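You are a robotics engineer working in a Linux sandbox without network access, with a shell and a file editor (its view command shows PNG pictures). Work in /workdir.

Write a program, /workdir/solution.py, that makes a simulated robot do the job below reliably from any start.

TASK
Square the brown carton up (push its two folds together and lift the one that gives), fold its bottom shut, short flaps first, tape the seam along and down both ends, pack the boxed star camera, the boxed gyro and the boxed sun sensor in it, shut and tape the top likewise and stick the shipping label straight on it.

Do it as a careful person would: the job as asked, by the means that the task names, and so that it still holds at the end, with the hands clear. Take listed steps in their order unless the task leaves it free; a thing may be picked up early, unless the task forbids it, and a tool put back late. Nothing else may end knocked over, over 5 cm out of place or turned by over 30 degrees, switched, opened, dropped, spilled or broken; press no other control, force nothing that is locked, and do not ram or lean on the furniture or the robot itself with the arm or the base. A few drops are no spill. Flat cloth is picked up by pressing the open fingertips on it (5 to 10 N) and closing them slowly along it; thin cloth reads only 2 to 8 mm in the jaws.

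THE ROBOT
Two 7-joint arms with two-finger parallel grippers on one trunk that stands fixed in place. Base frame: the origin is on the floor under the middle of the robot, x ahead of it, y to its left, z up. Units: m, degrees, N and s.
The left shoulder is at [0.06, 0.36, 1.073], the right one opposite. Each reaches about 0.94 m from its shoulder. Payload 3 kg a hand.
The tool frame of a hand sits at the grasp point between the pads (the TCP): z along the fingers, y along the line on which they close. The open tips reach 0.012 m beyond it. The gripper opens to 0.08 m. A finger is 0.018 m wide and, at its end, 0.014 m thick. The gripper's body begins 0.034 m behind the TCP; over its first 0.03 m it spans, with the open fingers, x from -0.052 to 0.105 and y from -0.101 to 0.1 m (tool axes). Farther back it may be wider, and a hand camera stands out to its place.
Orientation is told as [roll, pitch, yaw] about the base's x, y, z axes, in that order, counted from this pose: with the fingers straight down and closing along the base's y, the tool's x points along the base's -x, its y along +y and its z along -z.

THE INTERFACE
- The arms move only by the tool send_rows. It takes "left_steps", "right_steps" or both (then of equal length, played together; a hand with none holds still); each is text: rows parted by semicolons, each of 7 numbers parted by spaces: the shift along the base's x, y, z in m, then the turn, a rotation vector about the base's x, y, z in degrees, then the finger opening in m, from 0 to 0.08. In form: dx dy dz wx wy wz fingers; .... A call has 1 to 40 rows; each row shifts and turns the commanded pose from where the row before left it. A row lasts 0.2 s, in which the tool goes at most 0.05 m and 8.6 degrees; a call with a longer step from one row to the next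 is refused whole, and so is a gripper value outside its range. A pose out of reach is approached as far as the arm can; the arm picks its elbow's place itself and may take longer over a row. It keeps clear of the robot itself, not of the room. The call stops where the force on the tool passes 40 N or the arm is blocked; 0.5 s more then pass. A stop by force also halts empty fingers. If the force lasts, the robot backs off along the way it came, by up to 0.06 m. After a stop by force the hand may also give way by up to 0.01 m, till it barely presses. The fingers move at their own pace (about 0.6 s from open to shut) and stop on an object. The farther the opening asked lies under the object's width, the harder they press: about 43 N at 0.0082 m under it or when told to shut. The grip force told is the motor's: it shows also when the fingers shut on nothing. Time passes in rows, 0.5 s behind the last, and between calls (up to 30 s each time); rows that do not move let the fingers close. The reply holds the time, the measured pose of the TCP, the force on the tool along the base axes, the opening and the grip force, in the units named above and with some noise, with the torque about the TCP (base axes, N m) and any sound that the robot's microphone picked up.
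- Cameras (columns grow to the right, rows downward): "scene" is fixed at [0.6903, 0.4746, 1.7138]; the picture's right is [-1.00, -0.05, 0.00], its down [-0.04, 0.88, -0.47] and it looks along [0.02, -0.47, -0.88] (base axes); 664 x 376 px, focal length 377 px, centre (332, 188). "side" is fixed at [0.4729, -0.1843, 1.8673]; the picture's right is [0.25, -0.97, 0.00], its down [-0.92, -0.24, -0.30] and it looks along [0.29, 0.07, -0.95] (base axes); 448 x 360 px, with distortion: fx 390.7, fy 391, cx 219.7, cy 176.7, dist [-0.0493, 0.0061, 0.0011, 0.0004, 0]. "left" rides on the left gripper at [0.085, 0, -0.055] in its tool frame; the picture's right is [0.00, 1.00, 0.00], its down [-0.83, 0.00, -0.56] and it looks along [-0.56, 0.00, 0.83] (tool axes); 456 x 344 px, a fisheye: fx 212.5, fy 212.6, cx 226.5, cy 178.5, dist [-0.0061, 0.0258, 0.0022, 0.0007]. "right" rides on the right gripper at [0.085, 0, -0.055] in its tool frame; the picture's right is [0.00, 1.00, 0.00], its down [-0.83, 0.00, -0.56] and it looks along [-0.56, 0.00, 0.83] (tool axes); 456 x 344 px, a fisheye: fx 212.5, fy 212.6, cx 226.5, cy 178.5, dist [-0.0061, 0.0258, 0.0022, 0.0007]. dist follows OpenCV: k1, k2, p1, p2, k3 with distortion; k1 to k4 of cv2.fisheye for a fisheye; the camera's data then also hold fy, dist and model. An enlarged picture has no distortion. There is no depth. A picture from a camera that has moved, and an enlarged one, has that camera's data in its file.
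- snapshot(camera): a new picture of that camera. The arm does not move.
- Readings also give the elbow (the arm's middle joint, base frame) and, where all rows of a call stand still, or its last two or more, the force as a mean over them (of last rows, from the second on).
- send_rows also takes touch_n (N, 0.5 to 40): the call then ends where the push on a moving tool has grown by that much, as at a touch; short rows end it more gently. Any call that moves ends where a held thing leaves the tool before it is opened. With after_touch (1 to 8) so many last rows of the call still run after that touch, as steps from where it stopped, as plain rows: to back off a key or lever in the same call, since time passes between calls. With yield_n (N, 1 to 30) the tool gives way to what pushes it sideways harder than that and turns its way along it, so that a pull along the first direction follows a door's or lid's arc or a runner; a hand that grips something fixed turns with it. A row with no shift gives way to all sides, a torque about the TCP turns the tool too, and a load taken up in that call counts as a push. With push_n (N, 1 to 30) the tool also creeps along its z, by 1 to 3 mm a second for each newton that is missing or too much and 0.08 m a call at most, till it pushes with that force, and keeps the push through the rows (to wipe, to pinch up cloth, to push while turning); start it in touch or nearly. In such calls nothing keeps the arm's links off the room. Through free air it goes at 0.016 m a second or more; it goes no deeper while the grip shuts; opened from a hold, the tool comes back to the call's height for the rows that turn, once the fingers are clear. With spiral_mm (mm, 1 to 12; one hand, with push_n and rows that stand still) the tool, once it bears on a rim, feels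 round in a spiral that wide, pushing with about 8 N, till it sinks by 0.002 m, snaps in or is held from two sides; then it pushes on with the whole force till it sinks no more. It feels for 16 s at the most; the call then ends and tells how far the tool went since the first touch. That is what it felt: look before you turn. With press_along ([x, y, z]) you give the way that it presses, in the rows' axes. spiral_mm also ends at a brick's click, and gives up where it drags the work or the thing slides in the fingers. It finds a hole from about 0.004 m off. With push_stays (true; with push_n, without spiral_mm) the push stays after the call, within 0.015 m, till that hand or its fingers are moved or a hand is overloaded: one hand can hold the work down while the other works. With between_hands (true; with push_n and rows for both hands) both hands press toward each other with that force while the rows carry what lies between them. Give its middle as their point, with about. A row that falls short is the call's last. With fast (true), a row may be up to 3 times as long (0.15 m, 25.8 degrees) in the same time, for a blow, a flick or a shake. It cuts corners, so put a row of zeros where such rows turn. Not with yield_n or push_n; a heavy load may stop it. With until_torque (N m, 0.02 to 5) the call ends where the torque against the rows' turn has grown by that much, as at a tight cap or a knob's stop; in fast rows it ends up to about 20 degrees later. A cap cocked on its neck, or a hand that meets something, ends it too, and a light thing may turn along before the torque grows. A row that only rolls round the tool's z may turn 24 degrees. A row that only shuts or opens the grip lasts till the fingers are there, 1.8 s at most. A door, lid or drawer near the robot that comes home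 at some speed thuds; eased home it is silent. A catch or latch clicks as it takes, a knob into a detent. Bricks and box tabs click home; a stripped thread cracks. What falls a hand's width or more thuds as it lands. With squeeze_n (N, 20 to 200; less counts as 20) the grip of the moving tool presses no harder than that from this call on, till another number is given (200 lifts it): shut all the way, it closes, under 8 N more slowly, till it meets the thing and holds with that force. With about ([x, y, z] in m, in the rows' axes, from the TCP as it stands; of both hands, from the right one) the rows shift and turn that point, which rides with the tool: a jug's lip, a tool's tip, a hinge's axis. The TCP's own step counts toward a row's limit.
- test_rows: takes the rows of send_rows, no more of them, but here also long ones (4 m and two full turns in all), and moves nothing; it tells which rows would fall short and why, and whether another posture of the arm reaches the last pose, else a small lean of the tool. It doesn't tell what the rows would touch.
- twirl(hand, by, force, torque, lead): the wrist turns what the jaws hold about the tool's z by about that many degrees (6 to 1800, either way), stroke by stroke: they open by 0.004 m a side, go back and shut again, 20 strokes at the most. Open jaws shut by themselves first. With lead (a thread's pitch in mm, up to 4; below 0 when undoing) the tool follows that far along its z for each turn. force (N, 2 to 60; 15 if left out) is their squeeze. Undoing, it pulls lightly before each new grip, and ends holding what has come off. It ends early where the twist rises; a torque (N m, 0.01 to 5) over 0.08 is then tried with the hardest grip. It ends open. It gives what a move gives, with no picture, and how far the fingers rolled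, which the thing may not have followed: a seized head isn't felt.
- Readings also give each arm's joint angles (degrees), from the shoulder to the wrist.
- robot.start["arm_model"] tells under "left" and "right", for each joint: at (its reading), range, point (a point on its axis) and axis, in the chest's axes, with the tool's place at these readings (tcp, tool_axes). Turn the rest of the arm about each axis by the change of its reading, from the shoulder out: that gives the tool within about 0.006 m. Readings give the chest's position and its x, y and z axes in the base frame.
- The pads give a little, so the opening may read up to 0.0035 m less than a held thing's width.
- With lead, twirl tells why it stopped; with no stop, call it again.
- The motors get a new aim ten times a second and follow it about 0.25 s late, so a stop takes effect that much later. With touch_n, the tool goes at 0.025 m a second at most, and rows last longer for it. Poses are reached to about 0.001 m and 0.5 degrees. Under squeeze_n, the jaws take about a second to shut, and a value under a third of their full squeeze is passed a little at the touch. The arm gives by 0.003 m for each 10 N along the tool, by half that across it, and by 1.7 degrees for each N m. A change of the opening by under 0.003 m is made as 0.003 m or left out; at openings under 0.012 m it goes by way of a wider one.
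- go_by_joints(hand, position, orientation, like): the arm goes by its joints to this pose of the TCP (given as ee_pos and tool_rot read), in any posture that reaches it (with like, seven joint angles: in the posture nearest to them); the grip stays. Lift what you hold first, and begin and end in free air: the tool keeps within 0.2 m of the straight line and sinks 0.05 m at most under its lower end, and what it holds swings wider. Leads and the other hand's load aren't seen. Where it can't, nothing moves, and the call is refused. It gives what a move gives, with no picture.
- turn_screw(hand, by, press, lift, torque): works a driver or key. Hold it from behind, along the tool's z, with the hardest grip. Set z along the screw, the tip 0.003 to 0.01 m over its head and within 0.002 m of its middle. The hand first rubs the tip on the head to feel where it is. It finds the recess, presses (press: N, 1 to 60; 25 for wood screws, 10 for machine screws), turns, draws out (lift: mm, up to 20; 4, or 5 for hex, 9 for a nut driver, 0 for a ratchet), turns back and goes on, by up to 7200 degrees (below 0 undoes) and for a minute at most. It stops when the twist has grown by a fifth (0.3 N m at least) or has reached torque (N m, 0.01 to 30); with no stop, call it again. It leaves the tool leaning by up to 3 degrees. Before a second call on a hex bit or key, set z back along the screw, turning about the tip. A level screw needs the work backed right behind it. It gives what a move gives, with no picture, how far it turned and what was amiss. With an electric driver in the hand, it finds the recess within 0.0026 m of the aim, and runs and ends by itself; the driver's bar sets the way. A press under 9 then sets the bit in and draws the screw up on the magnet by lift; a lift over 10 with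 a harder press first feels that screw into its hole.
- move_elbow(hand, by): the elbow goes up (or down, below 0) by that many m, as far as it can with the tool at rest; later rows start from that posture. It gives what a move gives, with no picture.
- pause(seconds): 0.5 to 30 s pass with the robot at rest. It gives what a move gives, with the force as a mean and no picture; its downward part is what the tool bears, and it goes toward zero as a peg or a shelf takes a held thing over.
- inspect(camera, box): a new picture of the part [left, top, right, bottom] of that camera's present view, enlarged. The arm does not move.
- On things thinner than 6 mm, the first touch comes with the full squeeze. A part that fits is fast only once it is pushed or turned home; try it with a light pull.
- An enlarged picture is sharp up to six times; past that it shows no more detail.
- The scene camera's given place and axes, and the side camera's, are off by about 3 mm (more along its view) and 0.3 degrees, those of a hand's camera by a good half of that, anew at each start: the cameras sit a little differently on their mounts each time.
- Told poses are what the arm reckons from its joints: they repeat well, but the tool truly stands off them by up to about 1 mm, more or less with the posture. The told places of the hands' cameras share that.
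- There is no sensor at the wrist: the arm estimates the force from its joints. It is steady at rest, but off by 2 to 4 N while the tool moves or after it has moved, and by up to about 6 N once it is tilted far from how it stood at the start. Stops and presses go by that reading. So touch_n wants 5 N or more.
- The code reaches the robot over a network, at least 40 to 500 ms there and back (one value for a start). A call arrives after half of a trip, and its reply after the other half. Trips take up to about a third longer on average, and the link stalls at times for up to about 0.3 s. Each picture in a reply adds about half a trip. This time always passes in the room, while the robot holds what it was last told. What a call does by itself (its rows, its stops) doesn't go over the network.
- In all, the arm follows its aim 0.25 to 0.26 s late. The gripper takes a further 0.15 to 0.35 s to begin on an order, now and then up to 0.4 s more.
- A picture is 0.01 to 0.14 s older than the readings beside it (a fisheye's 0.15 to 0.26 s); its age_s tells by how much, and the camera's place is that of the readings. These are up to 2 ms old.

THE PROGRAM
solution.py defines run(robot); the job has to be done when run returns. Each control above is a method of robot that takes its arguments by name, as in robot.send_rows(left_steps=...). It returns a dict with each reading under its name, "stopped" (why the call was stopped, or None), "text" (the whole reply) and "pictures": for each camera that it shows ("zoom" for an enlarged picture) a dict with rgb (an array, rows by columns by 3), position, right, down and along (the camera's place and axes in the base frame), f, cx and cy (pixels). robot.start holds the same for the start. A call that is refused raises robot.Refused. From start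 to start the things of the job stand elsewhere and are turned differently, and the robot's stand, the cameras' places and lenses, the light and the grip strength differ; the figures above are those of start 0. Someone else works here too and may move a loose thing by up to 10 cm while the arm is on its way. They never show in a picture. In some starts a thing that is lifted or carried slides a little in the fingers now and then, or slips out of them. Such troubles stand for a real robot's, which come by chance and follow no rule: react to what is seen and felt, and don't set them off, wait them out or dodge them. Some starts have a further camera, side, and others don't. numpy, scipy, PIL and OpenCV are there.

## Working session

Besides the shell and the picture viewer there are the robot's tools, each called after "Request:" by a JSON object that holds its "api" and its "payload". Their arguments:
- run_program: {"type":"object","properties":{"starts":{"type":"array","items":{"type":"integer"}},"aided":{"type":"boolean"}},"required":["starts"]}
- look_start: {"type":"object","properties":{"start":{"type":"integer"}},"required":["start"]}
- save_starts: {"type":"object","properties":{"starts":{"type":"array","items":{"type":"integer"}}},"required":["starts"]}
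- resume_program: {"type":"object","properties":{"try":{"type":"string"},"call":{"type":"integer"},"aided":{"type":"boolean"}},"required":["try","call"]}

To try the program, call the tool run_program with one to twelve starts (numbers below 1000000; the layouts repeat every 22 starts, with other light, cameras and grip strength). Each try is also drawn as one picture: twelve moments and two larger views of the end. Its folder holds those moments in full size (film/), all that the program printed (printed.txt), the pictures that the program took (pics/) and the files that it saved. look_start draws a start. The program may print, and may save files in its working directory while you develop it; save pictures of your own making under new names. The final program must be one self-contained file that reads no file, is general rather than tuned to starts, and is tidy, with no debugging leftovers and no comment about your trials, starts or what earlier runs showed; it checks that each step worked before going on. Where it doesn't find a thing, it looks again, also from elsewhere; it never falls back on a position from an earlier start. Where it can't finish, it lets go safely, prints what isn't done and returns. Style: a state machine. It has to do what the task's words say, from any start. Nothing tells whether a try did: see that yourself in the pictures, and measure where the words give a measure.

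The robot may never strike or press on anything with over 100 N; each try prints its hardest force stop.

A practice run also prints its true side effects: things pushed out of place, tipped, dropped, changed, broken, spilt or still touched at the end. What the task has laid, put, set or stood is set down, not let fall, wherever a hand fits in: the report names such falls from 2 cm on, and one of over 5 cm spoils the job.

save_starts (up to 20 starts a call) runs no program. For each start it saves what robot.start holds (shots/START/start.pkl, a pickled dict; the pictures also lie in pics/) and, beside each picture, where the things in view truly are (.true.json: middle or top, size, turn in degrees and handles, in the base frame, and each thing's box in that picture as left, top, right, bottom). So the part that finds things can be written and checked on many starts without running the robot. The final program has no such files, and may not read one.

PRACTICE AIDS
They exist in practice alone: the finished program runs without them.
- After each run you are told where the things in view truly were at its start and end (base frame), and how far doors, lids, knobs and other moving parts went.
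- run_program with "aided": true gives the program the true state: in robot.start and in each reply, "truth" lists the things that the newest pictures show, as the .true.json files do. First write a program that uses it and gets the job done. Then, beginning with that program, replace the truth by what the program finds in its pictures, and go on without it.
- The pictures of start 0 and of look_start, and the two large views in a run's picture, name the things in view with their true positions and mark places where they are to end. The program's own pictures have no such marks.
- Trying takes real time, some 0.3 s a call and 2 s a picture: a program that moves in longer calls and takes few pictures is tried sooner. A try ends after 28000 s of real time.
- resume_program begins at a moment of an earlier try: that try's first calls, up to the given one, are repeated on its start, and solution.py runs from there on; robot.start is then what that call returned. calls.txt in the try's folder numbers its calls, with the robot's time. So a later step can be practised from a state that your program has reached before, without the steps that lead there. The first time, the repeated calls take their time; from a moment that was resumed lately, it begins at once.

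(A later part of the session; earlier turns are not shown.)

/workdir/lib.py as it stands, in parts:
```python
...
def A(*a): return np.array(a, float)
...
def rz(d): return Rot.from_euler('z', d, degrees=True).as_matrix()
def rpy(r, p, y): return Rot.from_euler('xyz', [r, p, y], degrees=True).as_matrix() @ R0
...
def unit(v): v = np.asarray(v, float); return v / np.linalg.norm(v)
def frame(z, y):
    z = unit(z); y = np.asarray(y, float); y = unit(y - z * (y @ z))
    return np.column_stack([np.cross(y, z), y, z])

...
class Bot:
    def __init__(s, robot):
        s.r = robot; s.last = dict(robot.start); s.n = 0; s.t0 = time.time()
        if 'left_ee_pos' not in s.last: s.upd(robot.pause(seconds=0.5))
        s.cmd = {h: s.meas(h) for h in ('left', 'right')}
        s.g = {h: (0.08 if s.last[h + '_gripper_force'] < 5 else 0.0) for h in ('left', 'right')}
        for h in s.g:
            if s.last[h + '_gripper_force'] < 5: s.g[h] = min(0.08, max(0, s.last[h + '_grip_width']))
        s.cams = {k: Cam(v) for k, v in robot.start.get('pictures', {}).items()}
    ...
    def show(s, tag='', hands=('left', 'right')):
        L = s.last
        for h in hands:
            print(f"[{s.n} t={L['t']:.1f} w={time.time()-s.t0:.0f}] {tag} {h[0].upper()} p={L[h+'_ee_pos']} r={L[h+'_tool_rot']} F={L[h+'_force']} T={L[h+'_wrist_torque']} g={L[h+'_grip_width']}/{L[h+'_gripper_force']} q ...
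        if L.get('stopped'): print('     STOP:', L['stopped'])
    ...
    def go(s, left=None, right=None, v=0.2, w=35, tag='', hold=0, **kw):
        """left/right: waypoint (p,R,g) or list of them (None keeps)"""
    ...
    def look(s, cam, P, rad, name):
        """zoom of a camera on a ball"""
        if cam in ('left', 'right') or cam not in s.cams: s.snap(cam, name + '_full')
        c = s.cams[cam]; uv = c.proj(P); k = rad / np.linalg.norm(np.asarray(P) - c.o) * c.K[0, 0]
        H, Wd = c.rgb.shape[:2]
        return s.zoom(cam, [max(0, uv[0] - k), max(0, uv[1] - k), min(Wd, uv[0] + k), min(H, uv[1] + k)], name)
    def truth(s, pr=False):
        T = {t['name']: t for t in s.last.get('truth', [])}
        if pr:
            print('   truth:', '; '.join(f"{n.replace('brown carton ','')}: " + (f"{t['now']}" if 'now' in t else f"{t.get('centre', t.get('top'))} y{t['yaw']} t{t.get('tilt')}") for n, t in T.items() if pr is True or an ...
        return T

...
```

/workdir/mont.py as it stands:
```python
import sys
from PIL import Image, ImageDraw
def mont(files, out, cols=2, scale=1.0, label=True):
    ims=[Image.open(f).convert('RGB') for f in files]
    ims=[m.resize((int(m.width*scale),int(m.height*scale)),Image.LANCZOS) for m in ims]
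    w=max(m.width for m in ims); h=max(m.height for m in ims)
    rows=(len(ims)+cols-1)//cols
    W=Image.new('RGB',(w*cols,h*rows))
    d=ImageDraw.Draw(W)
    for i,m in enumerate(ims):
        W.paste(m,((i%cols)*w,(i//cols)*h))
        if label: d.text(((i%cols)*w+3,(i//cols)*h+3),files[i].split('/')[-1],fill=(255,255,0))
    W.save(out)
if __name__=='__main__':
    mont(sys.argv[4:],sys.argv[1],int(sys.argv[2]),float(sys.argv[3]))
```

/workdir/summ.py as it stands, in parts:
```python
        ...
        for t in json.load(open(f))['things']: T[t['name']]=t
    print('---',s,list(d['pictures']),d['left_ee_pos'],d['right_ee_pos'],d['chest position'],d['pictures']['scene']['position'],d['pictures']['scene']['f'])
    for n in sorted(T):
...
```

Request:
{"api": "run_program", "payload": {"starts": [0], "aided": true}}

```text
start 0: the program ran to its end; ended at 27 s after 16 calls; force stops 0; side effects: pk carton left is still touched; picture: runs/007_start0/film.png
truly, at the start (base frame, m): brown carton middle [0.746, 0.009, 0.742], turned -93.0 degrees; boxed star camera middle [0.8, -0.554, 0.761], turned -23.0 degrees; brown carton inside top [0.701, 0.011, 0.818], turned -93.0 degrees; boxed gyro middle [0.612, 0.324, 0.76], turned -6.0 degrees; boxed sun sensor middle [0.602, 0.224, 0.756], turned -90.0 degrees; shipping label middle [0.844, 0.329, 0.815], turned -66.0 degrees; brown carton back bottom flap middle [0.65, -0.137, 0.751], turned to 0.0 degrees (shut 90.0, open 0.0); brown carton back wall middle [0.739, -0.141, 0.751], turned to 178.0 degrees (shut 90.0, open 0.0); brown carton front bottom flap middle [0.657, 0.013, 0.742], turned to 0.0 degrees (shut 90.0, open 0.0); brown carton left bottom flap middle [0.663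, 0.048, 0.748], turned to 0.0 degrees (shut 90.0, open 0.0); label feeder middle [0.868, 0.339, 0.777], turned -66.0 degrees; red tape gun middle [0.76, -0.35, 0.769], turned -7.0 degrees; brown carton left wall middle [0.747, 0.044, 0.748], turned to 2.0 degrees (shut 90.0, open 0.0); brown carton back top flap middle [0.828, -0.145, 0.751], turned to 0.0 degrees (shut 90.0, open 0.0)
truly, at the end (base frame, m): brown carton middle [0.747, 0.022, 0.742], turned -93.0 degrees; boxed star camera middle [0.8, -0.554, 0.761], turned -23.0 degrees; brown carton inside top [0.702, 0.025, 0.818], turned -93.0 degrees; boxed gyro middle [0.612, 0.324, 0.76], turned -6.0 degrees; boxed sun sensor middle [0.602, 0.224, 0.756], turned -90.0 degrees; shipping label middle [0.844, 0.329, 0.815], turned -66.0 degrees; brown carton left wall middle [0.749, 0.058, 0.748], turned to 2.0 degrees (shut 90.0, open 0.0); brown carton left top flap middle [0.833, 0.054, 0.748], turned to 0.0 degrees (shut 90.0, open 0.0); brown carton left bottom flap middle [0.664, 0.061, 0.748], turned to 0.0 degrees (shut 90.0, open 0.0); brown carton front top flap middle [0.836, 0.018, 0.742], turned to 0.0 degrees (shut 90.0, open 0.0); brown carton front bottom flap middle [0.658, 0.027, 0.742], turned to 0.0 degrees (shut 90.0, open 0.0); brown carton back wall middle [0.74, -0.127, 0.751], turned to 178.0 degrees (shut 90.0, open 0.0); brown carton back bottom flap middle [0.651, -0.123, 0.751], turned to 0.0 degrees (shut 90.0, open 0.0); brown carton back top flap middle [0.829, -0.131, 0.751], turned to 0.0 degrees (shut 90.0, open 0.0); label feeder middle [0.868, 0.339, 0.777], turned -66.0 degrees; red tape gun middle [0.76, -0.35, 0.769], turned -7.0 degrees
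truly, parts that move: brown carton back bottom flap turns from 90 (shut) to 0 (open) degrees: 0 at the start, 0 to 0 on the way, 0 at the end; brown carton back wall turns from 90 (shut) to 0 (open) degrees: 178 at the start, 178 to 178 on the way, 178 at the end; brown carton front bottom flap turns from 90 (shut) to 0 (open) degrees: 0 at the start, 0 to 0 on the way, 0 at the end; brown carton left bottom flap turns from 90 (shut) to 0 (open) degrees: 0 at the start, 0 to 0 on the way, 0 at the end; brown carton left wall turns from 90 (shut) to 0 (open) degrees: 2 at the start, 2 to 2 on the way, 2 at the end; brown carton back top flap turns from 90 (shut) to 0 (open) degrees: 0 at the start, 0 to 0 on the way, 0 at the end; brown carton left top flap turns from 90 (shut) to 0 (open) degrees: 0 at the start, 0 to 0 on the way, 0 at the end; brown carton front top flap turns from 90 (shut) to 0 (open) degrees: 0 at the start, 0 to 0 on the way, 0 at the end
```

```bash
cd /workdir; R=$(ls -d runs/* | tail -1); cat $R/log.txt; python3 mont.py v/a.png 3 0.7 $R/s{0,1,15,30,50,90}.png
```

```text
left x [ 0.0372  0.8183 -0.5736]
right x [-0.0454 -0.999   0.    ]
[1 t=3.7 w=3]  L p=[0.7526, 0.1435, 0.8577] r=[-0.2, -34.8, -92.4] F=[-0.4, 0.6, 1.9] T=[-0.11, -0.05, 0.08] g=0.0401/0.0 q=[-6, 48, 23, 87, 25, 46, -101]
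[1 t=3.7 w=3]  R p=[0.7333, -0.2705, 0.8531] r=[-0.1, 0.0, 87.5] F=[0.1, 0.2, 0.7] T=[-0.13, -0.04, -0.12] g=0.0401/0.0 q=[2, 38, 6, 97, -6, 45, -76]
[2 t=5.5 w=4]  L p=[0.7526, 0.1427, 0.7587] r=[-0.2, -34.8, -92.4] F=[-0.5, 1.2, 1.0] T=[-0.11, 0.04, -0.06] g=0.0401/0.1 q=[-5, 59, 22, 82, 24, 41, -105]
[2 t=5.5 w=4]  R p=[0.7332, -0.2709, 0.7548] r=[-0.2, 0.0, 87.4] F=[0.0, -0.7, 0.4] T=[-0.04, -0.06, 0.03] g=0.0401/0.1 q=[2, 49, 6, 94, -7, 37, -76]
[4 t=7.4 w=8]  L p=[0.7523, 0.1337, 0.7581] r=[-0.2, -34.8, -92.3] F=[-0.2, 1.3, 2.5] T=[-0.1, 0.07, 0.16] g=0.0401/0.1 q=[-5, 60, 22, 82, 24, 40, -104]
     TEXT: ["stopped in row 8 (right hand): the force on the tool changed by as much as was asked; the commanded pose now lies on the row's line, as far along as the tool got"]
[5 t=9.7 w=11]  R p=[0.7346, -0.2474, 0.7536] r=[-0.2, 0.0, 87.4] F=[-1.0, 2.6, 1.0] T=[-0.35, 0.03, -0.05] g=0.0401/0.1 q=[4, 50, 6, 92, -7, 38, -74]
     STOP: stopped in row 8 (right hand): the force on the tool changed by as much as was asked; the commanded pose now lies on the row's line, as far along as the tool got
[5 t=9.7 w=11]  L p=[0.7529, 0.1355, 0.7594] r=[-0.2, -34.8, -92.4] F=[-0.9, 1.3, 1.4] T=[-0.23, -0.13, 0.13] g=0.0401/0.1 q=[-5, 60, 22, 82, 24, 40, -104]
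[5 t=9.7 w=11]  R p=[0.7346, -0.2474, 0.7536] r=[-0.2, 0.0, 87.4] F=[-1.0, 2.6, 1.0] T=[-0.35, 0.03, -0.05] g=0.0401/0.1 q=[4, 50, 6, 92, -7, 38, -74]
     STOP: stopped in row 8 (right hand): the force on the tool changed by as much as was asked; the commanded pose now lies on the row's line, as far along as the tool got
   truth: brown carton: [0.747, 0.023, 0.742] y-93.0 t0; inside: [0.702, 0.025, 0.818] y-93.0 tNone; left wall: 2.0; left top flap: 0.0; left bottom flap: 0.0; back wall: 178.0; front top flap: 0.0; front bottom flap: 0.0; back top flap: 0.0; back bottom flap: 0.0
[7 t=12.4 w=15]  R p=[0.7349, -0.2423, 0.7876] r=[0.3, 0.0, 87.4] F=[1.1, 0.4, 0.8] T=[-0.33, 0.08, -0.21] g=0.0401/0.0 q=[4, 46, 6, 93, -7, 41, -73]
[7 t=12.4 w=15]  L p=[0.7528, 0.1355, 0.7593] r=[-0.2, -34.8, -92.4] F=[-0.9, 0.7, 2.1] T=[-0.25, -0.13, 0.14] g=0.0401/0.1 q=[-5, 60, 22, 82, 24, 40, -104]
   truth: left wall: 2.0; back wall: 178.0
[9 t=15.1 w=19]  R p=[0.7357, -0.2278, 0.8237] r=[0.3, 0.0, 87.4] F=[-0.9, 1.0, -0.6] T=[-0.22, -0.15, -0.26] g=0.0401/0.1 q=[5, 43, 7, 93, -7, 45, -72]
[9 t=15.1 w=19]  L p=[0.7528, 0.1356, 0.7593] r=[-0.2, -34.8, -92.4] F=[-1.1, 1.0, 1.8] T=[-0.22, -0.13, 0.13] g=0.0401/0.0 q=[-5, 60, 22, 82, 24, 40, -104]
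   truth: left wall: 2.0; back wall: 178.0
[11 t=18.8 w=26]  R p=[0.7365, -0.1935, 0.8635] r=[0.3, 0.0, 87.4] F=[1.1, -2.0, -0.4] T=[0.03, -0.07, -0.28] g=0.0401/0.0 q=[7, 40, 8, 91, -7, 49, -70]
[11 t=18.8 w=26]  L p=[0.7529, 0.1356, 0.7592] r=[-0.2, -34.8, -92.4] F=[-0.8, 0.6, 1.8] T=[-0.22, -0.15, 0.13] g=0.0401/0.1 q=[-5, 60, 22, 82, 24, 40, -104]
   truth: left wall: 2.0; back wall: 178.0
[13 t=22.5 w=34]  R p=[0.7385, -0.1491, 0.8902] r=[0.3, 0.0, 87.4] F=[1.9, 0.3, 0.0] T=[-0.07, -0.09, -0.1] g=0.0401/0.1 q=[10, 40, 9, 87, -7, 54, -66]
[13 t=22.5 w=34]  L p=[0.7528, 0.1356, 0.7592] r=[-0.2, -34.8, -92.4] F=[-1.0, 1.1, 1.6] T=[-0.25, -0.11, 0.15] g=0.0401/0.0 q=[-5, 60, 22, 82, 24, 40, -104]
   truth: left wall: 2.0; back wall: 178.0
[15 t=26.2 w=39]  R p=[0.7403, -0.0973, 0.8984] r=[0.3, 0.0, 87.4] F=[-0.3, -0.2, 0.3] T=[0.03, -0.29, -0.01] g=0.0401/0.1 q=[14, 43, 9, 80, -7, 57, -62]
[15 t=26.2 w=39]  L p=[0.7528, 0.1355, 0.7592] r=[-0.2, -34.8, -92.4] F=[-1.1, 1.0, 1.6] T=[-0.24, -0.14, 0.13] g=0.0401/0.2 q=[-5, 60, 22, 82, 24, 40, -104]
   truth: left wall: 2.0; back wall: 178.0
```

View /workdir/v/a.png

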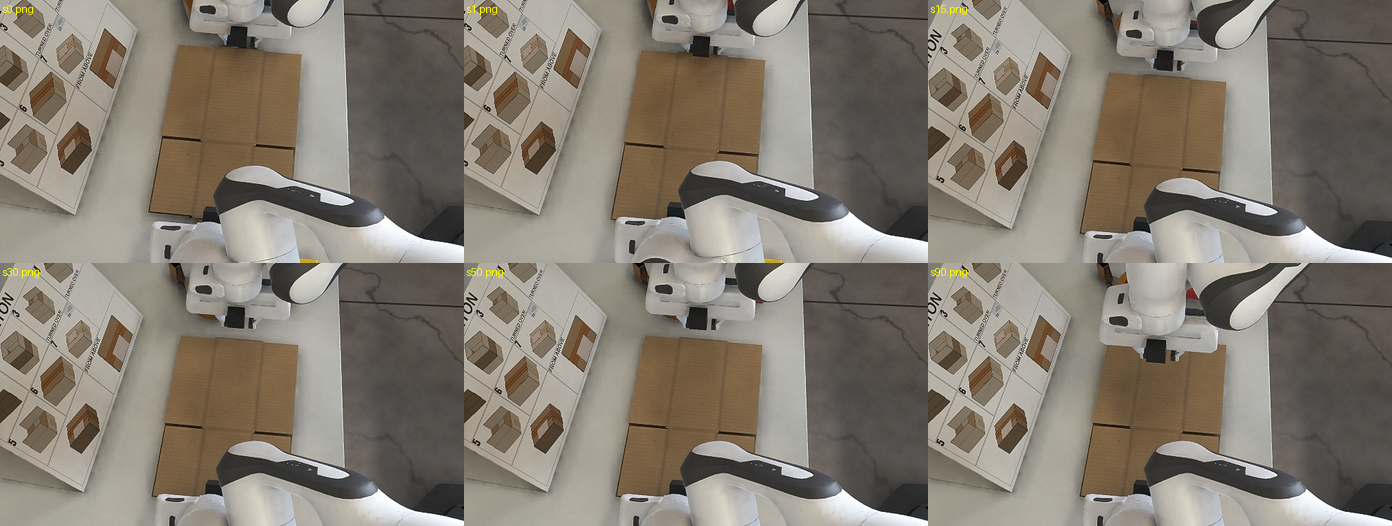

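```bash
cd /workdir; cat > solution.py <<'E'
import sys; sys.path.insert(0,'/workdir')
from lib import *
@quiet_run
def run(robot):
    b = Bot(robot)
    M=rz(-2.6); c=A(0.746,0.009,0.74); a=M[:,0]; l=M[:,1]; up=A(0,0,1)
    zl=unit(-l*np.sin(np.radians(35))-up*np.cos(np.radians(35)))
    RL=frame(zl,a); RR=frame(-up,-a)
    pl=c+l*0.135+up*0.0165
    pr=c-l*0.28+up*0.0135
    b.go(left=(pl+up*0.1,RL,0.04),right=(pr+up*0.1,RR,0.04),quiet=True)
    b.go(left=(pl,RL,0.04),right=(pr,RR,0.04),v=0.1,quiet=True)
    b.go(left=(pl-l*0.01,RL,0.04),v=0.02,quiet=True)
    b.go(right=(pr+l*0.04,RR,0.04),v=0.02,touch_n=7)
    p0=b.cmd['right'][0]+l*0.005
    b.go(right=(p0,RR,0.04),v=0.02,hold=2); b.show('',['left'])
    def arc(t): t=np.radians(t); return p0+l*0.15*(np.cos(np.radians(2))-np.cos(t))+up*0.15*(np.sin(t)-np.sin(np.radians(2)))
    t0=2
    for t in (6,15,30,50,70,90):
        b.go(right=[(arc(x),RR,0.04) for x in np.linspace(t0,t,6)[1:]],v=0.05,hold=2); t0=t; b.show('',['left'])
        b.look('scene',c-l*0.07+up*0.07,0.25,f's{t}'); b.truth(('wall',))
E
```

```text
(no output)
```

Request:
{"api": "run_program", "payload": {"starts": [0], "aided": true}}

```text
start 0: the program ran to its end; ended at 30 s after 17 calls; force stops 1, the hardest at 42 N; side effects: none; picture: runs/008_start0/film.png
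truly, at the start (base frame, m): brown carton middle [0.746, 0.009, 0.742], turned -93.0 degrees; boxed star camera middle [0.8, -0.554, 0.761], turned -23.0 degrees; brown carton inside top [0.701, 0.011, 0.818], turned -93.0 degrees; boxed gyro middle [0.612, 0.324, 0.76], turned -6.0 degrees; boxed sun sensor middle [0.602, 0.224, 0.756], turned -90.0 degrees; shipping label middle [0.844, 0.329, 0.815], turned -66.0 degrees; brown carton back bottom flap middle [0.65, -0.137, 0.751], turned to 0.0 degrees (shut 90.0, open 0.0); brown carton back wall middle [0.739, -0.141, 0.751], turned to 178.0 degrees (shut 90.0, open 0.0); brown carton front bottom flap middle [0.657, 0.013, 0.742], turned to 0.0 degrees (shut 90.0, open 0.0); brown carton left bottom flap middle [0.663, 0.048, 0.748], turned to 0.0 degrees (shut 90.0, open 0.0); label feeder middle [0.868, 0.339, 0.777], turned -66.0 degrees; red tape gun middle [0.76, -0.35, 0.769], turned -7.0 degrees; brown carton left wall middle [0.747, 0.044, 0.748], turned to 2.0 degrees (shut 90.0, open 0.0); brown carton back top flap middle [0.828, -0.145, 0.751], turned to 0.0 degrees (shut 90.0, open 0.0)
truly, at the end (base frame, m): brown carton middle [0.753, 0.059, 0.742], turned -93.0 degrees; boxed star camera middle [0.8, -0.554, 0.761], turned -23.0 degrees; brown carton inside top [0.709, 0.061, 0.819], turned -93.0 degrees; boxed gyro middle [0.612, 0.324, 0.76], turned -6.0 degrees; boxed sun sensor middle [0.602, 0.224, 0.756], turned -90.0 degrees; shipping label middle [0.844, 0.329, 0.815], turned -66.0 degrees; brown carton left wall middle [0.755, 0.094, 0.748], turned to 2.0 degrees (shut 90.0, open 0.0); brown carton left top flap middle [0.84, 0.09, 0.748], turned to 0.1 degrees (shut 90.0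, open 0.0); brown carton left bottom flap middle [0.67, 0.098, 0.748], turned to 0.1 degrees (shut 90.0, open 0.0); brown carton front top flap middle [0.842, 0.055, 0.742], turned to 0.0 degrees (shut 90.0, open 0.0); brown carton front bottom flap middle [0.665, 0.063, 0.742], turned to -0.1 degrees (shut 90.0, open 0.0); brown carton back wall middle [0.747, -0.091, 0.751], turned to 178.0 degrees (shut 90.0, open 0.0); brown carton back bottom flap middle [0.658, -0.087, 0.751], turned to 0.4 degrees (shut 90.0, open 0.0); brown carton back top flap middle [0.835, -0.095, 0.751], turned to 0.4 degrees (shut 90.0, open 0.0); label feeder middle [0.868, 0.339, 0.777], turned -66.0 degrees; red tape gun middle [0.76, -0.35, 0.769], turned -7.0 degrees
truly, parts that move: brown carton back bottom flap turns from 90 (shut) to 0 (open) degrees: 0 at the start, 0 to 0.4 on the way, 0.4 at the end; brown carton back wall turns from 90 (shut) to 0 (open) degrees: 178 at the start, 178 to 178 on the way, 178 at the end; brown carton front bottom flap turns from 90 (shut) to 0 (open) degrees: 0 at the start, -0.1 to 0 on the way, -0.1 at the end; brown carton left bottom flap turns from 90 (shut) to 0 (open) degrees: 0 at the start, 0 to 0.1 on the way, 0.1 at the end; brown carton left wall turns from 90 (shut) to 0 (open) degrees: 2 at the start, 2 to 2 on the way, 2 at the end; brown carton back top flap turns from 90 (shut) to 0 (open) degrees: 0 at the start, 0 to 0.4 on the way, 0.4 at the end; brown carton left top flap turns from 90 (shut) to 0 (open) degrees: 0 at the start, 0 to 0.1 on the way, 0.1 at the end; brown carton front top flap turns from 90 (shut) to 0 (open) degrees: 0 at the start, 0 to 0 on the way, 0 at the end
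```

```bash
cd /workdir; R=$(ls -d runs/* | tail -1); cut -c1-130 $R/log.txt; python3 mont.py v/a.png 3 0.7 $R/s{6,15,30,50,70,90}.png
```

```text
     TEXT: ["stopped in row 8 (right hand): the force on the tool changed by as much as was asked; the commanded pose now lies on 
[4 t=9.1 w=11]  R p=[0.7346, -0.2475, 0.7544] r=[0.2, 0.1, 87.5] F=[1.5, -1.5, 2.3] T=[0.03, 0.17, 0.04] g=0.0401/0.1 q=[4, 50, 6,
     STOP: stopped in row 8 (right hand): the force on the tool changed by as much as was asked; the commanded pose now lies on th
[5 t=10.7 w=14]  R p=[0.7346, -0.2452, 0.7541] r=[-0.4, 0.1, 87.3] F=[0.5, -4.7, -0.2] T=[-0.16, -0.07, -0.13] g=0.0401/0.1 q=[5, 
[5 t=10.7 w=14]  L p=[0.7537, 0.1372, 0.7587] r=[-0.2, -34.7, -92.4] F=[-0.2, 1.6, 4.0] T=[0.04, 0.08, -0.08] g=0.0401/0.1 q=[-5, 
[6 t=12.9 w=18]  R p=[0.7344, -0.2447, 0.7638] r=[-0.3, 0.1, 87.3] F=[-0.1, -2.2, -0.4] T=[-0.18, -0.15, -0.31] g=0.0401/0.1 q=[4,
[6 t=12.9 w=18]  L p=[0.7537, 0.1375, 0.7586] r=[-0.2, -34.7, -92.4] F=[-0.2, 2.2, 4.1] T=[0.02, 0.08, -0.09] g=0.0401/0.0 q=[-5, 
   truth: left wall: 2.0; back wall: 178.0
[8 t=15.5 w=23]  R p=[0.7346, -0.242, 0.7881] r=[-0.3, 0.2, 87.2] F=[-0.3, -8.1, 0.1] T=[-0.03, -0.07, -0.25] g=0.0401/0.3 q=[4, 4
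[8 t=15.5 w=23]  L p=[0.754, 0.1387, 0.7586] r=[-0.2, -34.6, -92.4] F=[-0.1, 3.7, 3.8] T=[0.08, 0.06, -0.04] g=0.0401/0.2 q=[-5, 6
   truth: left wall: 2.0; back wall: 178.0
[10 t=18.3 w=29]  R p=[0.7358, -0.2315, 0.8246] r=[-0.3, 0.5, 87.2] F=[0.5, -14.4, 1.7] T=[-0.31, 0.06, -0.1] g=0.0401/0.4 q=[5, 4
[10 t=18.3 w=29]  L p=[0.7551, 0.1431, 0.759] r=[-0.1, -34.3, -92.3] F=[-1.0, 12.0, 4.6] T=[0.01, -0.13, -0.13] g=0.0401/0.3 q=[-5
   truth: left wall: 2.0; back wall: 178.0
[12 t=22.0 w=36]  R p=[0.7384, -0.2022, 0.8667] r=[-0.5, 0.6, 87.1] F=[0.1, -23.6, 7.1] T=[-0.27, -0.03, 0.05] g=0.0401/0.1 q=[7, 
[12 t=22.0 w=36]  L p=[0.7573, 0.1481, 0.7649] r=[0.1, -33.9, -92.4] F=[0.2, 21.3, 13.0] T=[0.21, 0.21, -0.18] g=0.0401/0.2 q=[-5,
   truth: left wall: 2.0; back wall: 178.0
     TEXT: ['stops so far: 1, the hardest at 42 N', 'stopped in row 7 (right hand): the force on the tool passed its limit at 42 N
[14 t=24.7 w=42]  R p=[0.7419, -0.186, 0.8856] r=[-0.5, 1.1, 87.2] F=[0.2, 1.3, 1.7] T=[-0.37, 0.03, -0.08] g=0.0401/0.1 q=[8, 39,
     STOP: stopped in row 7 (right hand): the force on the tool passed its limit at 42 N (the readings are from after the stop); t
[14 t=24.7 w=42]  L p=[0.7588, 0.1524, 0.7649] r=[0.1, -33.4, -92.4] F=[-0.4, 2.2, 2.7] T=[-0.2, -0.11, 0.13] g=0.0401/0.1 q=[-5, 
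     STOP: stopped in row 7 (right hand): the force on the tool passed its limit at 42 N (the readings are from after the stop); t
   truth: left wall: 2.0; back wall: 178.0
     TEXT: ['stops so far: 1, the hardest at 42 N']
[16 t=29.1 w=48]  R p=[0.7412, -0.0931, 0.9001] r=[0.1, 0.0, 87.1] F=[0.2, -0.1, 0.3] T=[-0.21, -0.09, -0.06] g=0.0401/0.1 q=[14, 
[16 t=29.1 w=48]  L p=[0.7592, 0.1535, 0.7662] r=[0.2, -33.6, -92.4] F=[-0.6, 1.1, 3.5] T=[-0.15, -0.18, 0.1] g=0.0401/0.0 q=[-6, 
   truth: left wall: 2.0; back wall: 178.0
```

View /workdir/v/a.png

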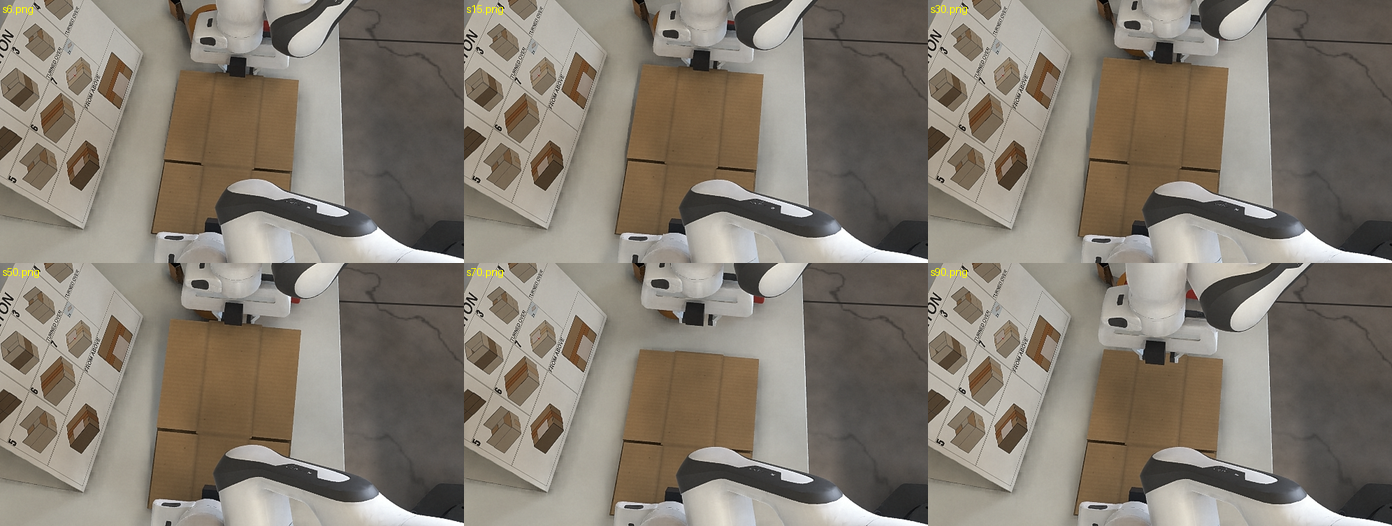

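```bash
cd /workdir; cat >> lib.py <<'E'

def campose(target, eye, up=(0, 0, 1), flip=False):
    """tool pose that puts the hand camera at eye, looking at target, fingers below the line of sight"""
    al = unit(np.asarray(target) - eye); r = unit(np.cross(al, up)) * (-1 if flip else 1); d = np.cross(al, r)
    C = np.column_stack([[0, 1, 0], [-0.8268, 0, -0.5625], [-0.5625, 0, 0.8268]])
    R = np.column_stack([r, d, al]) @ C.T
    u, _, vt = np.linalg.svd(R); R = u @ vt
    return np.asarray(eye) - R @ A(0.085, 0, -0.055), R
E
cat > solution.py <<'E'
import sys; sys.path.insert(0,'/workdir')
from lib import *
@quiet_run
def run(robot):
    b = Bot(robot)
    M=rz(-2.6); c=A(0.746,0.009,0.74); a=M[:,0]; l=M[:,1]; up=A(0,0,1)
    RR=rpy(0,0,0)
    b.go(left=(A(0.55,0.4,1.05),None,None),right=(A(0.55,-0.25,0.95),RR,0.08),quiet=True)
    # camera low, in front of the table edge, fingers pitched outward
    R1=rpy(0,-35,0)
    for y,n in ((-0.25,'r'),(-0.10,'b'),(0.12,'l')):
        b.go(right=(A(0.57,y,0.765),R1,0.08))
        b.look('right',A(0.62,y,0.745),0.03,n+'1')
    b.go(right=(A(0.6,0.1,0.9),R1,0.08))
    R2=rpy(0,0,90)
    b.go(right=(A(0.70,-0.2,0.9),R2,0.08))
    b.go(right=(A(0.69,-0.25,0.775),R2,0.08))
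    b.look('right',A(0.685,-0.25,0.748),0.025,'r2')
    b.go(right=(A(0.69,-0.25,0.9),R2,0.08)); b.go(right=(A(0.5,-0.4,1.0),RR,0.08))
    R2=rpy(0,0,-90)
    b.go(left=(A(0.70,0.12,0.95),R2,0.08))
    b.go(left=(A(0.70,0.12,0.775),R2,0.08))
    b.look('left',A(0.70,0.123,0.745),0.025,'l2')
E
```

```text
(no output)
```

Request:
{"api": "run_program", "payload": {"starts": [0]}}

```text
start 0: the program ran to its end; ended at 32 s after 21 calls; force stops 0; side effects: none; picture: runs/009_start0/film.png
truly, at the start (base frame, m): brown carton middle [0.746, 0.009, 0.742], turned -93.0 degrees; boxed star camera middle [0.8, -0.554, 0.761], turned -23.0 degrees; brown carton inside top [0.701, 0.011, 0.818], turned -93.0 degrees; boxed gyro middle [0.612, 0.324, 0.76], turned -6.0 degrees; boxed sun sensor middle [0.602, 0.224, 0.756], turned -90.0 degrees; shipping label middle [0.844, 0.329, 0.815], turned -66.0 degrees; brown carton back bottom flap middle [0.65, -0.137, 0.751], turned to 0.0 degrees (shut 90.0, open 0.0); brown carton back wall middle [0.739, -0.141, 0.751], turned to 178.0 degrees (shut 90.0, open 0.0); brown carton front bottom flap middle [0.657, 0.013, 0.742], turned to 0.0 degrees (shut 90.0, open 0.0); brown carton left bottom flap middle [0.663, 0.048, 0.748], turned to 0.0 degrees (shut 90.0, open 0.0); label feeder middle [0.868, 0.339, 0.777], turned -66.0 degrees; red tape gun middle [0.76, -0.35, 0.769], turned -7.0 degrees; brown carton left wall middle [0.747, 0.044, 0.748], turned to 2.0 degrees (shut 90.0, open 0.0); brown carton back top flap middle [0.828, -0.145, 0.751], turned to 0.0 degrees (shut 90.0, open 0.0)
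truly, at the end (base frame, m): brown carton middle [0.746, 0.009, 0.742], turned -93.0 degrees; boxed star camera middle [0.8, -0.554, 0.761], turned -23.0 degrees; brown carton inside top [0.701, 0.011, 0.818], turned -93.0 degrees; boxed gyro middle [0.612, 0.324, 0.76], turned -6.0 degrees; boxed sun sensor middle [0.602, 0.224, 0.756], turned -90.0 degrees; shipping label middle [0.844, 0.329, 0.815], turned -66.0 degrees; brown carton left bottom flap middle [0.663, 0.048, 0.748], turned to 0.0 degrees (shut 90.0, open 0.0); brown carton left wall middle [0.747, 0.044, 0.748], turned to 2.0 degrees (shut 90.0, open 0.0); brown carton front bottom flap middle [0.657, 0.013, 0.742], turned to 0.0 degrees (shut 90.0, open 0.0); brown carton left top flap middle [0.832, 0.04, 0.748], turned to 0.0 degrees (shut 90.0, open 0.0); brown carton front top flap middle [0.835, 0.005, 0.742], turned to 0.0 degrees (shut 90.0, open 0.0); brown carton back bottom flap middle [0.65, -0.137, 0.751], turned to 0.0 degrees (shut 90.0, open 0.0); brown carton back wall middle [0.739, -0.141, 0.751], turned to 178.0 degrees (shut 90.0, open 0.0); label feeder middle [0.868, 0.339, 0.777], turned -66.0 degrees; brown carton back top flap middle [0.828, -0.145, 0.751], turned to 0.0 degrees (shut 90.0, open 0.0); brown carton right bottom flap middle [0.653, -0.172, 0.744], turned to -0.0 degrees (shut 90.0, open 0.0)
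truly, parts that move: brown carton back bottom flap turns from 90 (shut) to 0 (open) degrees: 0 at the start, 0 to 0 on the way, 0 at the end; brown carton back wall turns from 90 (shut) to 0 (open) degrees: 178 at the start, 178 to 178 on the way, 178 at the end; brown carton front bottom flap turns from 90 (shut) to 0 (open) degrees: 0 at the start, 0 to 0 on the way, 0 at the end; brown carton left bottom flap turns from 90 (shut) to 0 (open) degrees: 0 at the start, 0 to 0 on the way, 0 at the end; brown carton left wall turns from 90 (shut) to 0 (open) degrees: 2 at the start, 2 to 2 on the way, 2 at the end; brown carton back top flap turns from 90 (shut) to 0 (open) degrees: 0 at the start, 0 to 0 on the way, 0 at the end; brown carton front top flap turns from 90 (shut) to 0 (open) degrees: 0 at the start, 0 to 0 on the way, 0 at the end; brown carton left top flap turns from 90 (shut) to 0 (open) degrees: 0 at the start, 0 to 0 on the way, 0 at the end
```

```bash
cd /workdir; R=$(ls -d runs/* | tail -1); grep -i -E "stop|text" $R/log.txt | cut -c1-200; python3 mont.py v/a.png 3 1.0 $R/{r1,b1,l1,r2,l2,r1_full}.png
```

```text
(no output)
```

View /workdir/v/a.png

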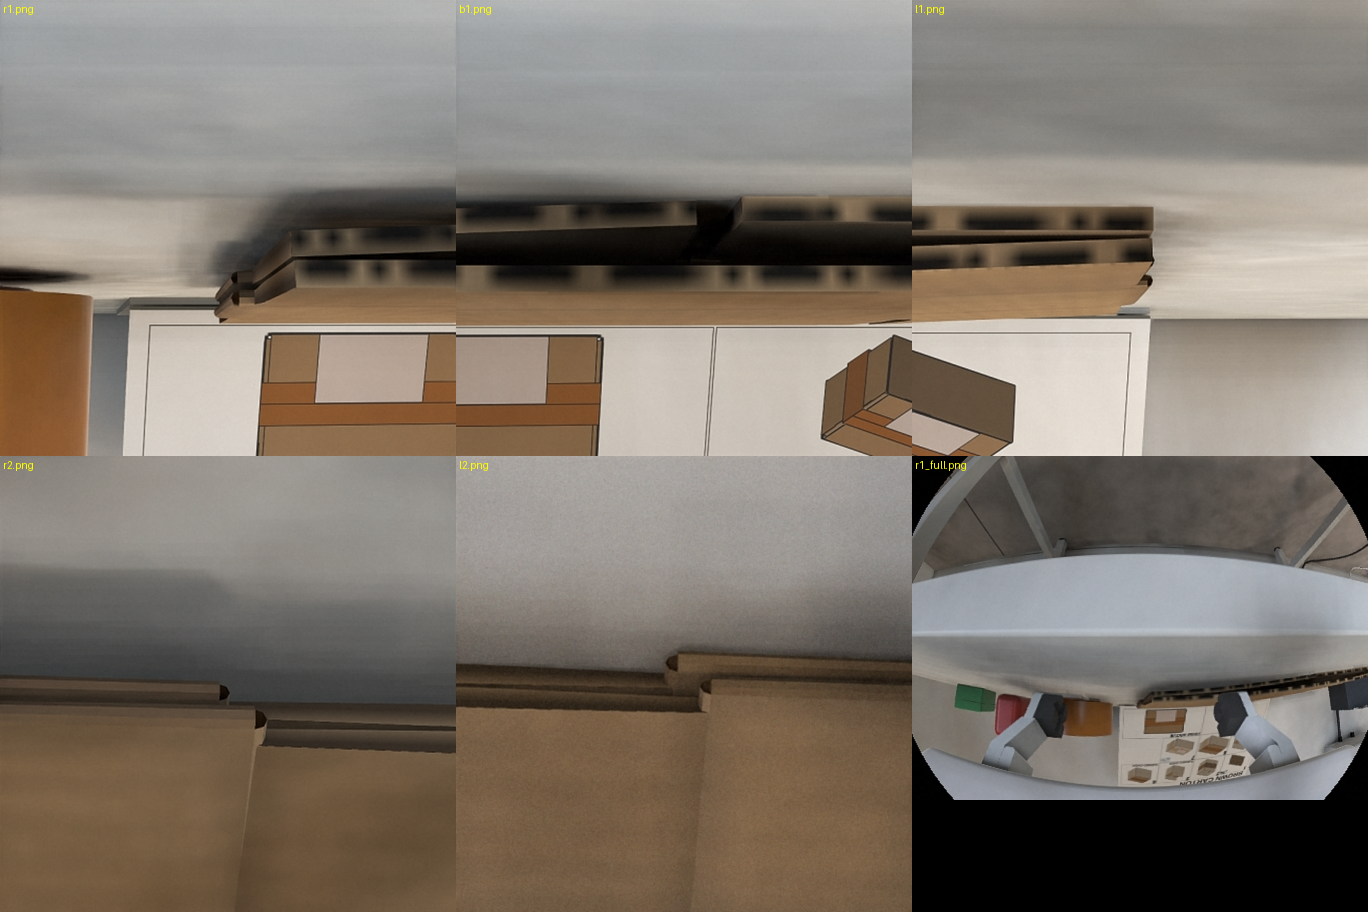

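```bash
cd /workdir; cat > solution.py <<'E'
import sys; sys.path.insert(0,'/workdir')
from lib import *
def tipoff(tilt):
    t=np.radians(tilt); return 0.012*np.cos(t)+0.009*abs(np.sin(t))
@quiet_run
def run(robot):
    b = Bot(robot)
    M=rz(-2.6); c=A(0.746,0.009,0.74); a=M[:,0]; l=M[:,1]; up=A(0,0,1)
    def rep(tag):
        T=b.truth(); L=b.last
        print(tag,'wall',T['brown carton left wall']['now'],'c',T['brown carton']['centre'],'L',L['left_ee_pos'],L['left_force'],'R',L['right_ee_pos'],L['right_force'],L['stopped'] and 'STOP',flush=True)
    first=True
    for tl,tr,lift in ((0,0,'right'),(0,0,'left'),(-10,10,'right'),(-10,10,'left')):
        c=np.array(b.truth()['brown carton']['centre']); c[2]=0.74
        # tilt>0: hand leans away from the carton (tip edge touches low); tilt<0: leans over it
        tl,tr=-tl,-tr
        RL=frame(-l*np.sin(np.radians(tl))-up*np.cos(np.radians(tl)),a); RR=frame(l*np.sin(np.radians(tr))-up*np.cos(np.radians(tr)),-a)
        pl=c+l*0.126+up*(tipoff(tl)+0.0002); pr=c-l*0.276+up*(tipoff(tr)+0.001)
        b.go(left=(pl+up*0.05,RL,0.04),right=(pr+up*0.05,RR,0.04),quiet=True)
        b.go(left=(pl,RL,0.04),right=(pr,RR,0.04),v=0.1,quiet=True,hold=2); print('---',tl,tr,lift); rep('down')
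        for d in (0.012,0.02):
            b.go(left=(pl-l*d,RL,0.04),right=(pr+l*d,RR,0.04),v=0.02,quiet=True,hold=2); rep(f'push {d}')
        for h in (0.008,0.02,0.04):
            if lift=='right': b.go(right=(pr+l*d+up*h,RR,0.04),v=0.02,quiet=True,hold=2)
            else: b.go(left=(pl-l*d+up*h,RL,0.04),v=0.02,quiet=True,hold=2)
            rep(f'lift {h}')
        b.go(left=(pl-l*d,RL,0.04),right=(pr+l*d,RR,0.04),v=0.04,quiet=True); rep('back')
        b.go(left=[(pl,RL,0.04),(pl+up*0.05,RL,0.04)],right=[(pr,RR,0.04),(pr+up*0.05,RR,0.04)],v=0.05,quiet=True); rep('free')
E
```

```text
(no output)
```

Request:
{"api": "run_program", "payload": {"starts": [0], "aided": true}}

```text
start 0: the program ran to its end; ended at 65 s after 36 calls; force stops 2, the hardest at 40 N; side effects: none; picture: runs/010_start0/film.png
truly, at the start (base frame, m): brown carton middle [0.746, 0.009, 0.742], turned -93.0 degrees; boxed star camera middle [0.8, -0.554, 0.761], turned -23.0 degrees; brown carton inside top [0.701, 0.011, 0.818], turned -93.0 degrees; boxed gyro middle [0.612, 0.324, 0.76], turned -6.0 degrees; boxed sun sensor middle [0.602, 0.224, 0.756], turned -90.0 degrees; shipping label middle [0.844, 0.329, 0.815], turned -66.0 degrees; brown carton back bottom flap middle [0.65, -0.137, 0.751], turned to 0.0 degrees (shut 90.0, open 0.0); brown carton back wall middle [0.739, -0.141, 0.751], turned to 178.0 degrees (shut 90.0, open 0.0); brown carton front bottom flap middle [0.657, 0.013, 0.742], turned to 0.0 degrees (shut 90.0, open 0.0); brown carton left bottom flap middle [0.663, 0.048, 0.748], turned to 0.0 degrees (shut 90.0, open 0.0); label feeder middle [0.868, 0.339, 0.777], turned -66.0 degrees; red tape gun middle [0.76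, -0.35, 0.769], turned -7.0 degrees; brown carton left wall middle [0.747, 0.044, 0.748], turned to 2.0 degrees (shut 90.0, open 0.0); brown carton back top flap middle [0.828, -0.145, 0.751], turned to 0.0 degrees (shut 90.0, open 0.0)
truly, at the end (base frame, m): brown carton middle [0.746, 0.007, 0.742], turned -93.0 degrees; boxed star camera middle [0.8, -0.554, 0.761], turned -23.0 degrees; brown carton inside top [0.702, 0.009, 0.818], turned -93.0 degrees; boxed gyro middle [0.612, 0.324, 0.76], turned -6.0 degrees; boxed sun sensor middle [0.602, 0.224, 0.756], turned -90.0 degrees; shipping label middle [0.844, 0.329, 0.815], turned -66.0 degrees; red tape gun middle [0.76, -0.35, 0.769], turned -7.0 degrees; brown carton right wall middle [0.738, -0.178, 0.744], turned to 2.0 degrees (shut 90.0, open 0.0); brown carton left wall middle [0.748, 0.042, 0.748], turned to 2.0 degrees (shut 90.0, open 0.0); brown carton back wall middle [0.74, -0.142, 0.751], turned to 178.0 degrees (shut 90.0, open 0.0); brown carton right bottom flap middle [0.653, -0.174, 0.744], turned to -0.0 degrees (shut 90.0, open 0.0); brown carton left bottom flap middle [0.663, 0.046, 0.748], turned to 0.0 degrees (shut 90.0, open 0.0); brown carton left top flap middle [0.832, 0.039, 0.748], turned to 0.0 degrees (shut 90.0, open 0.0); brown carton right top flap middle [0.823, -0.181, 0.744], turned to 0.0 degrees (shut 90.0, open 0.0); brown carton back bottom flap middle [0.651, -0.139, 0.751], turned to 0.0 degrees (shut 90.0, open 0.0); brown carton back top flap middle [0.828, -0.146, 0.751], turned to 0.0 degrees (shut 90.0, open 0.0)
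truly, parts that move: brown carton back bottom flap turns from 90 (shut) to 0 (open) degrees: 0 at the start, 0 to 0 on the way, 0 at the end; brown carton back wall turns from 90 (shut) to 0 (open) degrees: 178 at the start, 162.4 to 178 on the way, 178 at the end; brown carton front bottom flap turns from 90 (shut) to 0 (open) degrees: 0 at the start, 0 to 0.1 on the way, 0.1 at the end; brown carton left bottom flap turns from 90 (shut) to 0 (open) degrees: 0 at the start, 0 to 0 on the way, 0 at the end; brown carton left wall turns from 90 (shut) to 0 (open) degrees: 2 at the start, 2 to 17.6 on the way, 2 at the end; brown carton back top flap turns from 90 (shut) to 0 (open) degrees: 0 at the start, 0 to 0 on the way, 0 at the end; brown carton left top flap turns from 90 (shut) to 0 (open) degrees: 0 at the start, 0 to 0 on the way, 0 at the end; brown carton front top flap turns from 90 (shut) to 0 (open) degrees: 0 at the start, 0 to 0 on the way, 0 at the end
```

```bash
cd /workdir; R=$(ls -d runs/* | tail -1); cut -c1-200 $R/log.txt
```

```text
--- 0 0 right
down wall 2.0 c [0.746, 0.009, 0.742] L [0.7509, 0.1347, 0.7523] [0.6, 0.0, 2.8] R [0.7329, -0.2665, 0.7533] [0.0, -1.0, -0.6] None
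push 0.012 wall 2.0 c [0.746, 0.009, 0.742] L [0.7509, 0.1274, 0.7522] [-0.4, 12.1, 4.2] R [0.7341, -0.2594, 0.7534] [-1.4, -9.0, 1.1] None
push 0.02 wall 2.0 c [0.747, 0.009, 0.742] L [0.7521, 0.127, 0.7525] [-1.4, 24.0, 5.3] R [0.7349, -0.2596, 0.7536] [-2.4, -22.0, 1.4] None
lift 0.008 wall 2.0 c [0.747, 0.009, 0.744] L [0.7521, 0.127, 0.7525] [-1.5, 24.0, 5.3] R [0.7341, -0.2593, 0.7599] [-2.7, -20.4, -1.2] None
lift 0.02 wall 2.0 c [0.747, 0.009, 0.748] L [0.7521, 0.127, 0.7525] [-1.2, 24.1, 5.4] R [0.7347, -0.2585, 0.7732] [0.1, -21.3, 1.1] None
lift 0.04 wall 2.0 c [0.747, 0.009, 0.754] L [0.7521, 0.127, 0.7525] [-1.2, 23.8, 5.3] R [0.735, -0.257, 0.7941] [0.2, -17.9, 0.4] None
back wall 2.0 c [0.747, 0.009, 0.742] L [0.7521, 0.127, 0.7525] [-0.6, 24.4, 4.4] R [0.7351, -0.2595, 0.7535] [-1.5, -21.4, 1.8] None
free wall 2.0 c [0.746, 0.009, 0.742] L [0.7508, 0.1353, 0.8017] [0.2, -0.3, -1.4] R [0.733, -0.2665, 0.8042] [3.1, -1.9, 0.6] None
--- 0 0 left
down wall 2.0 c [0.746, 0.009, 0.742] L [0.7512, 0.1347, 0.7524] [-0.1, 0.8, 4.4] R [0.733, -0.2664, 0.7534] [0.0, 0.8, 0.2] None
push 0.012 wall 2.0 c [0.746, 0.009, 0.742] L [0.7517, 0.1277, 0.7523] [-1.5, 11.7, 4.9] R [0.7335, -0.2591, 0.7538] [1.0, -9.8, 1.0] None
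push 0.02 wall 2.0 c [0.747, 0.009, 0.742] L [0.7527, 0.1274, 0.7526] [-2.8, 24.4, 6.6] R [0.7343, -0.2594, 0.7536] [0.6, -24.3, 1.6] None
lift 0.008 wall 2.8 c [0.747, 0.009, 0.744] L [0.7521, 0.1277, 0.7577] [0.0, 23.4, -1.6] R [0.7341, -0.259, 0.7525] [-1.8, -23.9, 0.5] None
lift 0.02 wall 6.0 c [0.747, 0.009, 0.75] L [0.7522, 0.1269, 0.7699] [0.7, 23.8, 0.7] R [0.7342, -0.259, 0.7524] [-1.6, -23.6, 0.6] None
lift 0.04 wall 11.6 c [0.747, 0.01, 0.761] L [0.7522, 0.1262, 0.7909] [1.0, 20.0, 1.1] R [0.7346, -0.2576, 0.7524] [-0.8, -20.9, 0.2] None
back wall 2.0 c [0.747, 0.01, 0.742] L [0.7519, 0.1279, 0.7523] [-1.1, 3.1, 1.4] R [0.7345, -0.2588, 0.7539] [-0.1, -1.1, 1.1] STOP
free wall 2.0 c [0.747, 0.01, 0.742] L [0.7524, 0.1348, 0.802] [-0.8, -1.6, 0.6] R [0.7339, -0.2663, 0.8024] [0.3, 1.3, 0.0] None
--- 10 -10 right
down wall 2.0 c [0.747, 0.01, 0.742] L [0.7527, 0.1367, 0.7539] [0.1, 1.1, 1.4] R [0.7355, -0.2658, 0.755] [-1.1, 0.7, 0.8] STOP
push 0.012 wall 2.0 c [0.747, 0.009, 0.742] L [0.7535, 0.1288, 0.7537] [0.4, 9.9, 1.1] R [0.7347, -0.2594, 0.755] [-0.6, -8.1, 1.7] None
push 0.02 wall 2.0 c [0.749, 0.008, 0.742] L [0.7548, 0.1283, 0.7538] [0.3, 23.1, 1.7] R [0.7356, -0.2595, 0.7551] [-1.2, -22.7, 3.6] None
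lift 0.008 wall 4.5 c [0.749, 0.008, 0.742] L [0.7549, 0.1282, 0.7538] [0.3, 22.9, 1.6] R [0.7356, -0.259, 0.7615] [-1.3, -21.2, 0.7] None
lift 0.02 wall 9.4 c [0.749, 0.008, 0.742] L [0.7549, 0.1278, 0.7539] [0.5, 22.1, 1.4] R [0.7357, -0.258, 0.7744] [-1.5, -20.1, 2.4] None
lift 0.04 wall 17.6 c [0.748, 0.006, 0.742] L [0.7542, 0.1259, 0.7536] [1.4, 18.7, 1.2] R [0.7358, -0.255, 0.7954] [-1.1, -15.5, 2.6] None
back wall 2.0 c [0.748, 0.008, 0.742] L [0.7544, 0.128, 0.7538] [1.8, 22.4, 3.0] R [0.7354, -0.2597, 0.7549] [-0.7, -25.0, 5.7] None
free wall 2.0 c [0.746, 0.009, 0.742] L [0.7527, 0.1354, 0.8031] [-0.7, -1.3, 1.0] R [0.7347, -0.2658, 0.8047] [0.6, -0.1, 1.1] None
--- 10 -10 left
down wall 2.0 c [0.746, 0.009, 0.742] L [0.752, 0.1343, 0.7538] [-0.7, 0.2, 3.3] R [0.733, -0.267, 0.7545] [1.1, -0.4, 0.6] None
push 0.012 wall 2.0 c [0.747, 0.007, 0.742] L [0.7524, 0.1278, 0.7537] [1.3, 10.4, 0.4] R [0.7341, -0.2603, 0.7548] [-3.0, -11.6, -1.2] None
push 0.02 wall 2.0 c [0.748, 0.008, 0.742] L [0.7537, 0.1275, 0.7539] [0.2, 22.9, 1.4] R [0.7347, -0.26, 0.7547] [-3.0, -21.6, 1.4] None
lift 0.008 wall 3.3 c [0.748, 0.007, 0.745] L [0.7537, 0.1272, 0.7606] [1.6, 22.0, -1.1] R [0.7349, -0.2605, 0.7539] [-3.1, -22.7, 0.4] None
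lift 0.02 wall 6.5 c [0.748, 0.007, 0.751] L [0.7535, 0.1268, 0.7727] [0.2, 22.5, 0.7] R [0.7348, -0.2604, 0.7539] [-3.4, -22.6, 0.4] None
lift 0.04 wall 12.0 c [0.748, 0.007, 0.762] L [0.7533, 0.1252, 0.7933] [0.4, 18.4, 3.7] R [0.7343, -0.2599, 0.7539] [-2.4, -21.3, 0.3] None
back wall 2.0 c [0.748, 0.007, 0.742] L [0.7536, 0.1274, 0.7538] [0.5, 24.7, 3.8] R [0.7346, -0.2602, 0.7549] [-2.0, -22.7, 2.7] None
free wall 2.0 c [0.746, 0.007, 0.742] L [0.7515, 0.1349, 0.8033] [-0.4, 1.9, 1.1] R [0.7336, -0.2668, 0.8049] [-1.2, 0.2, -0.7] None
```

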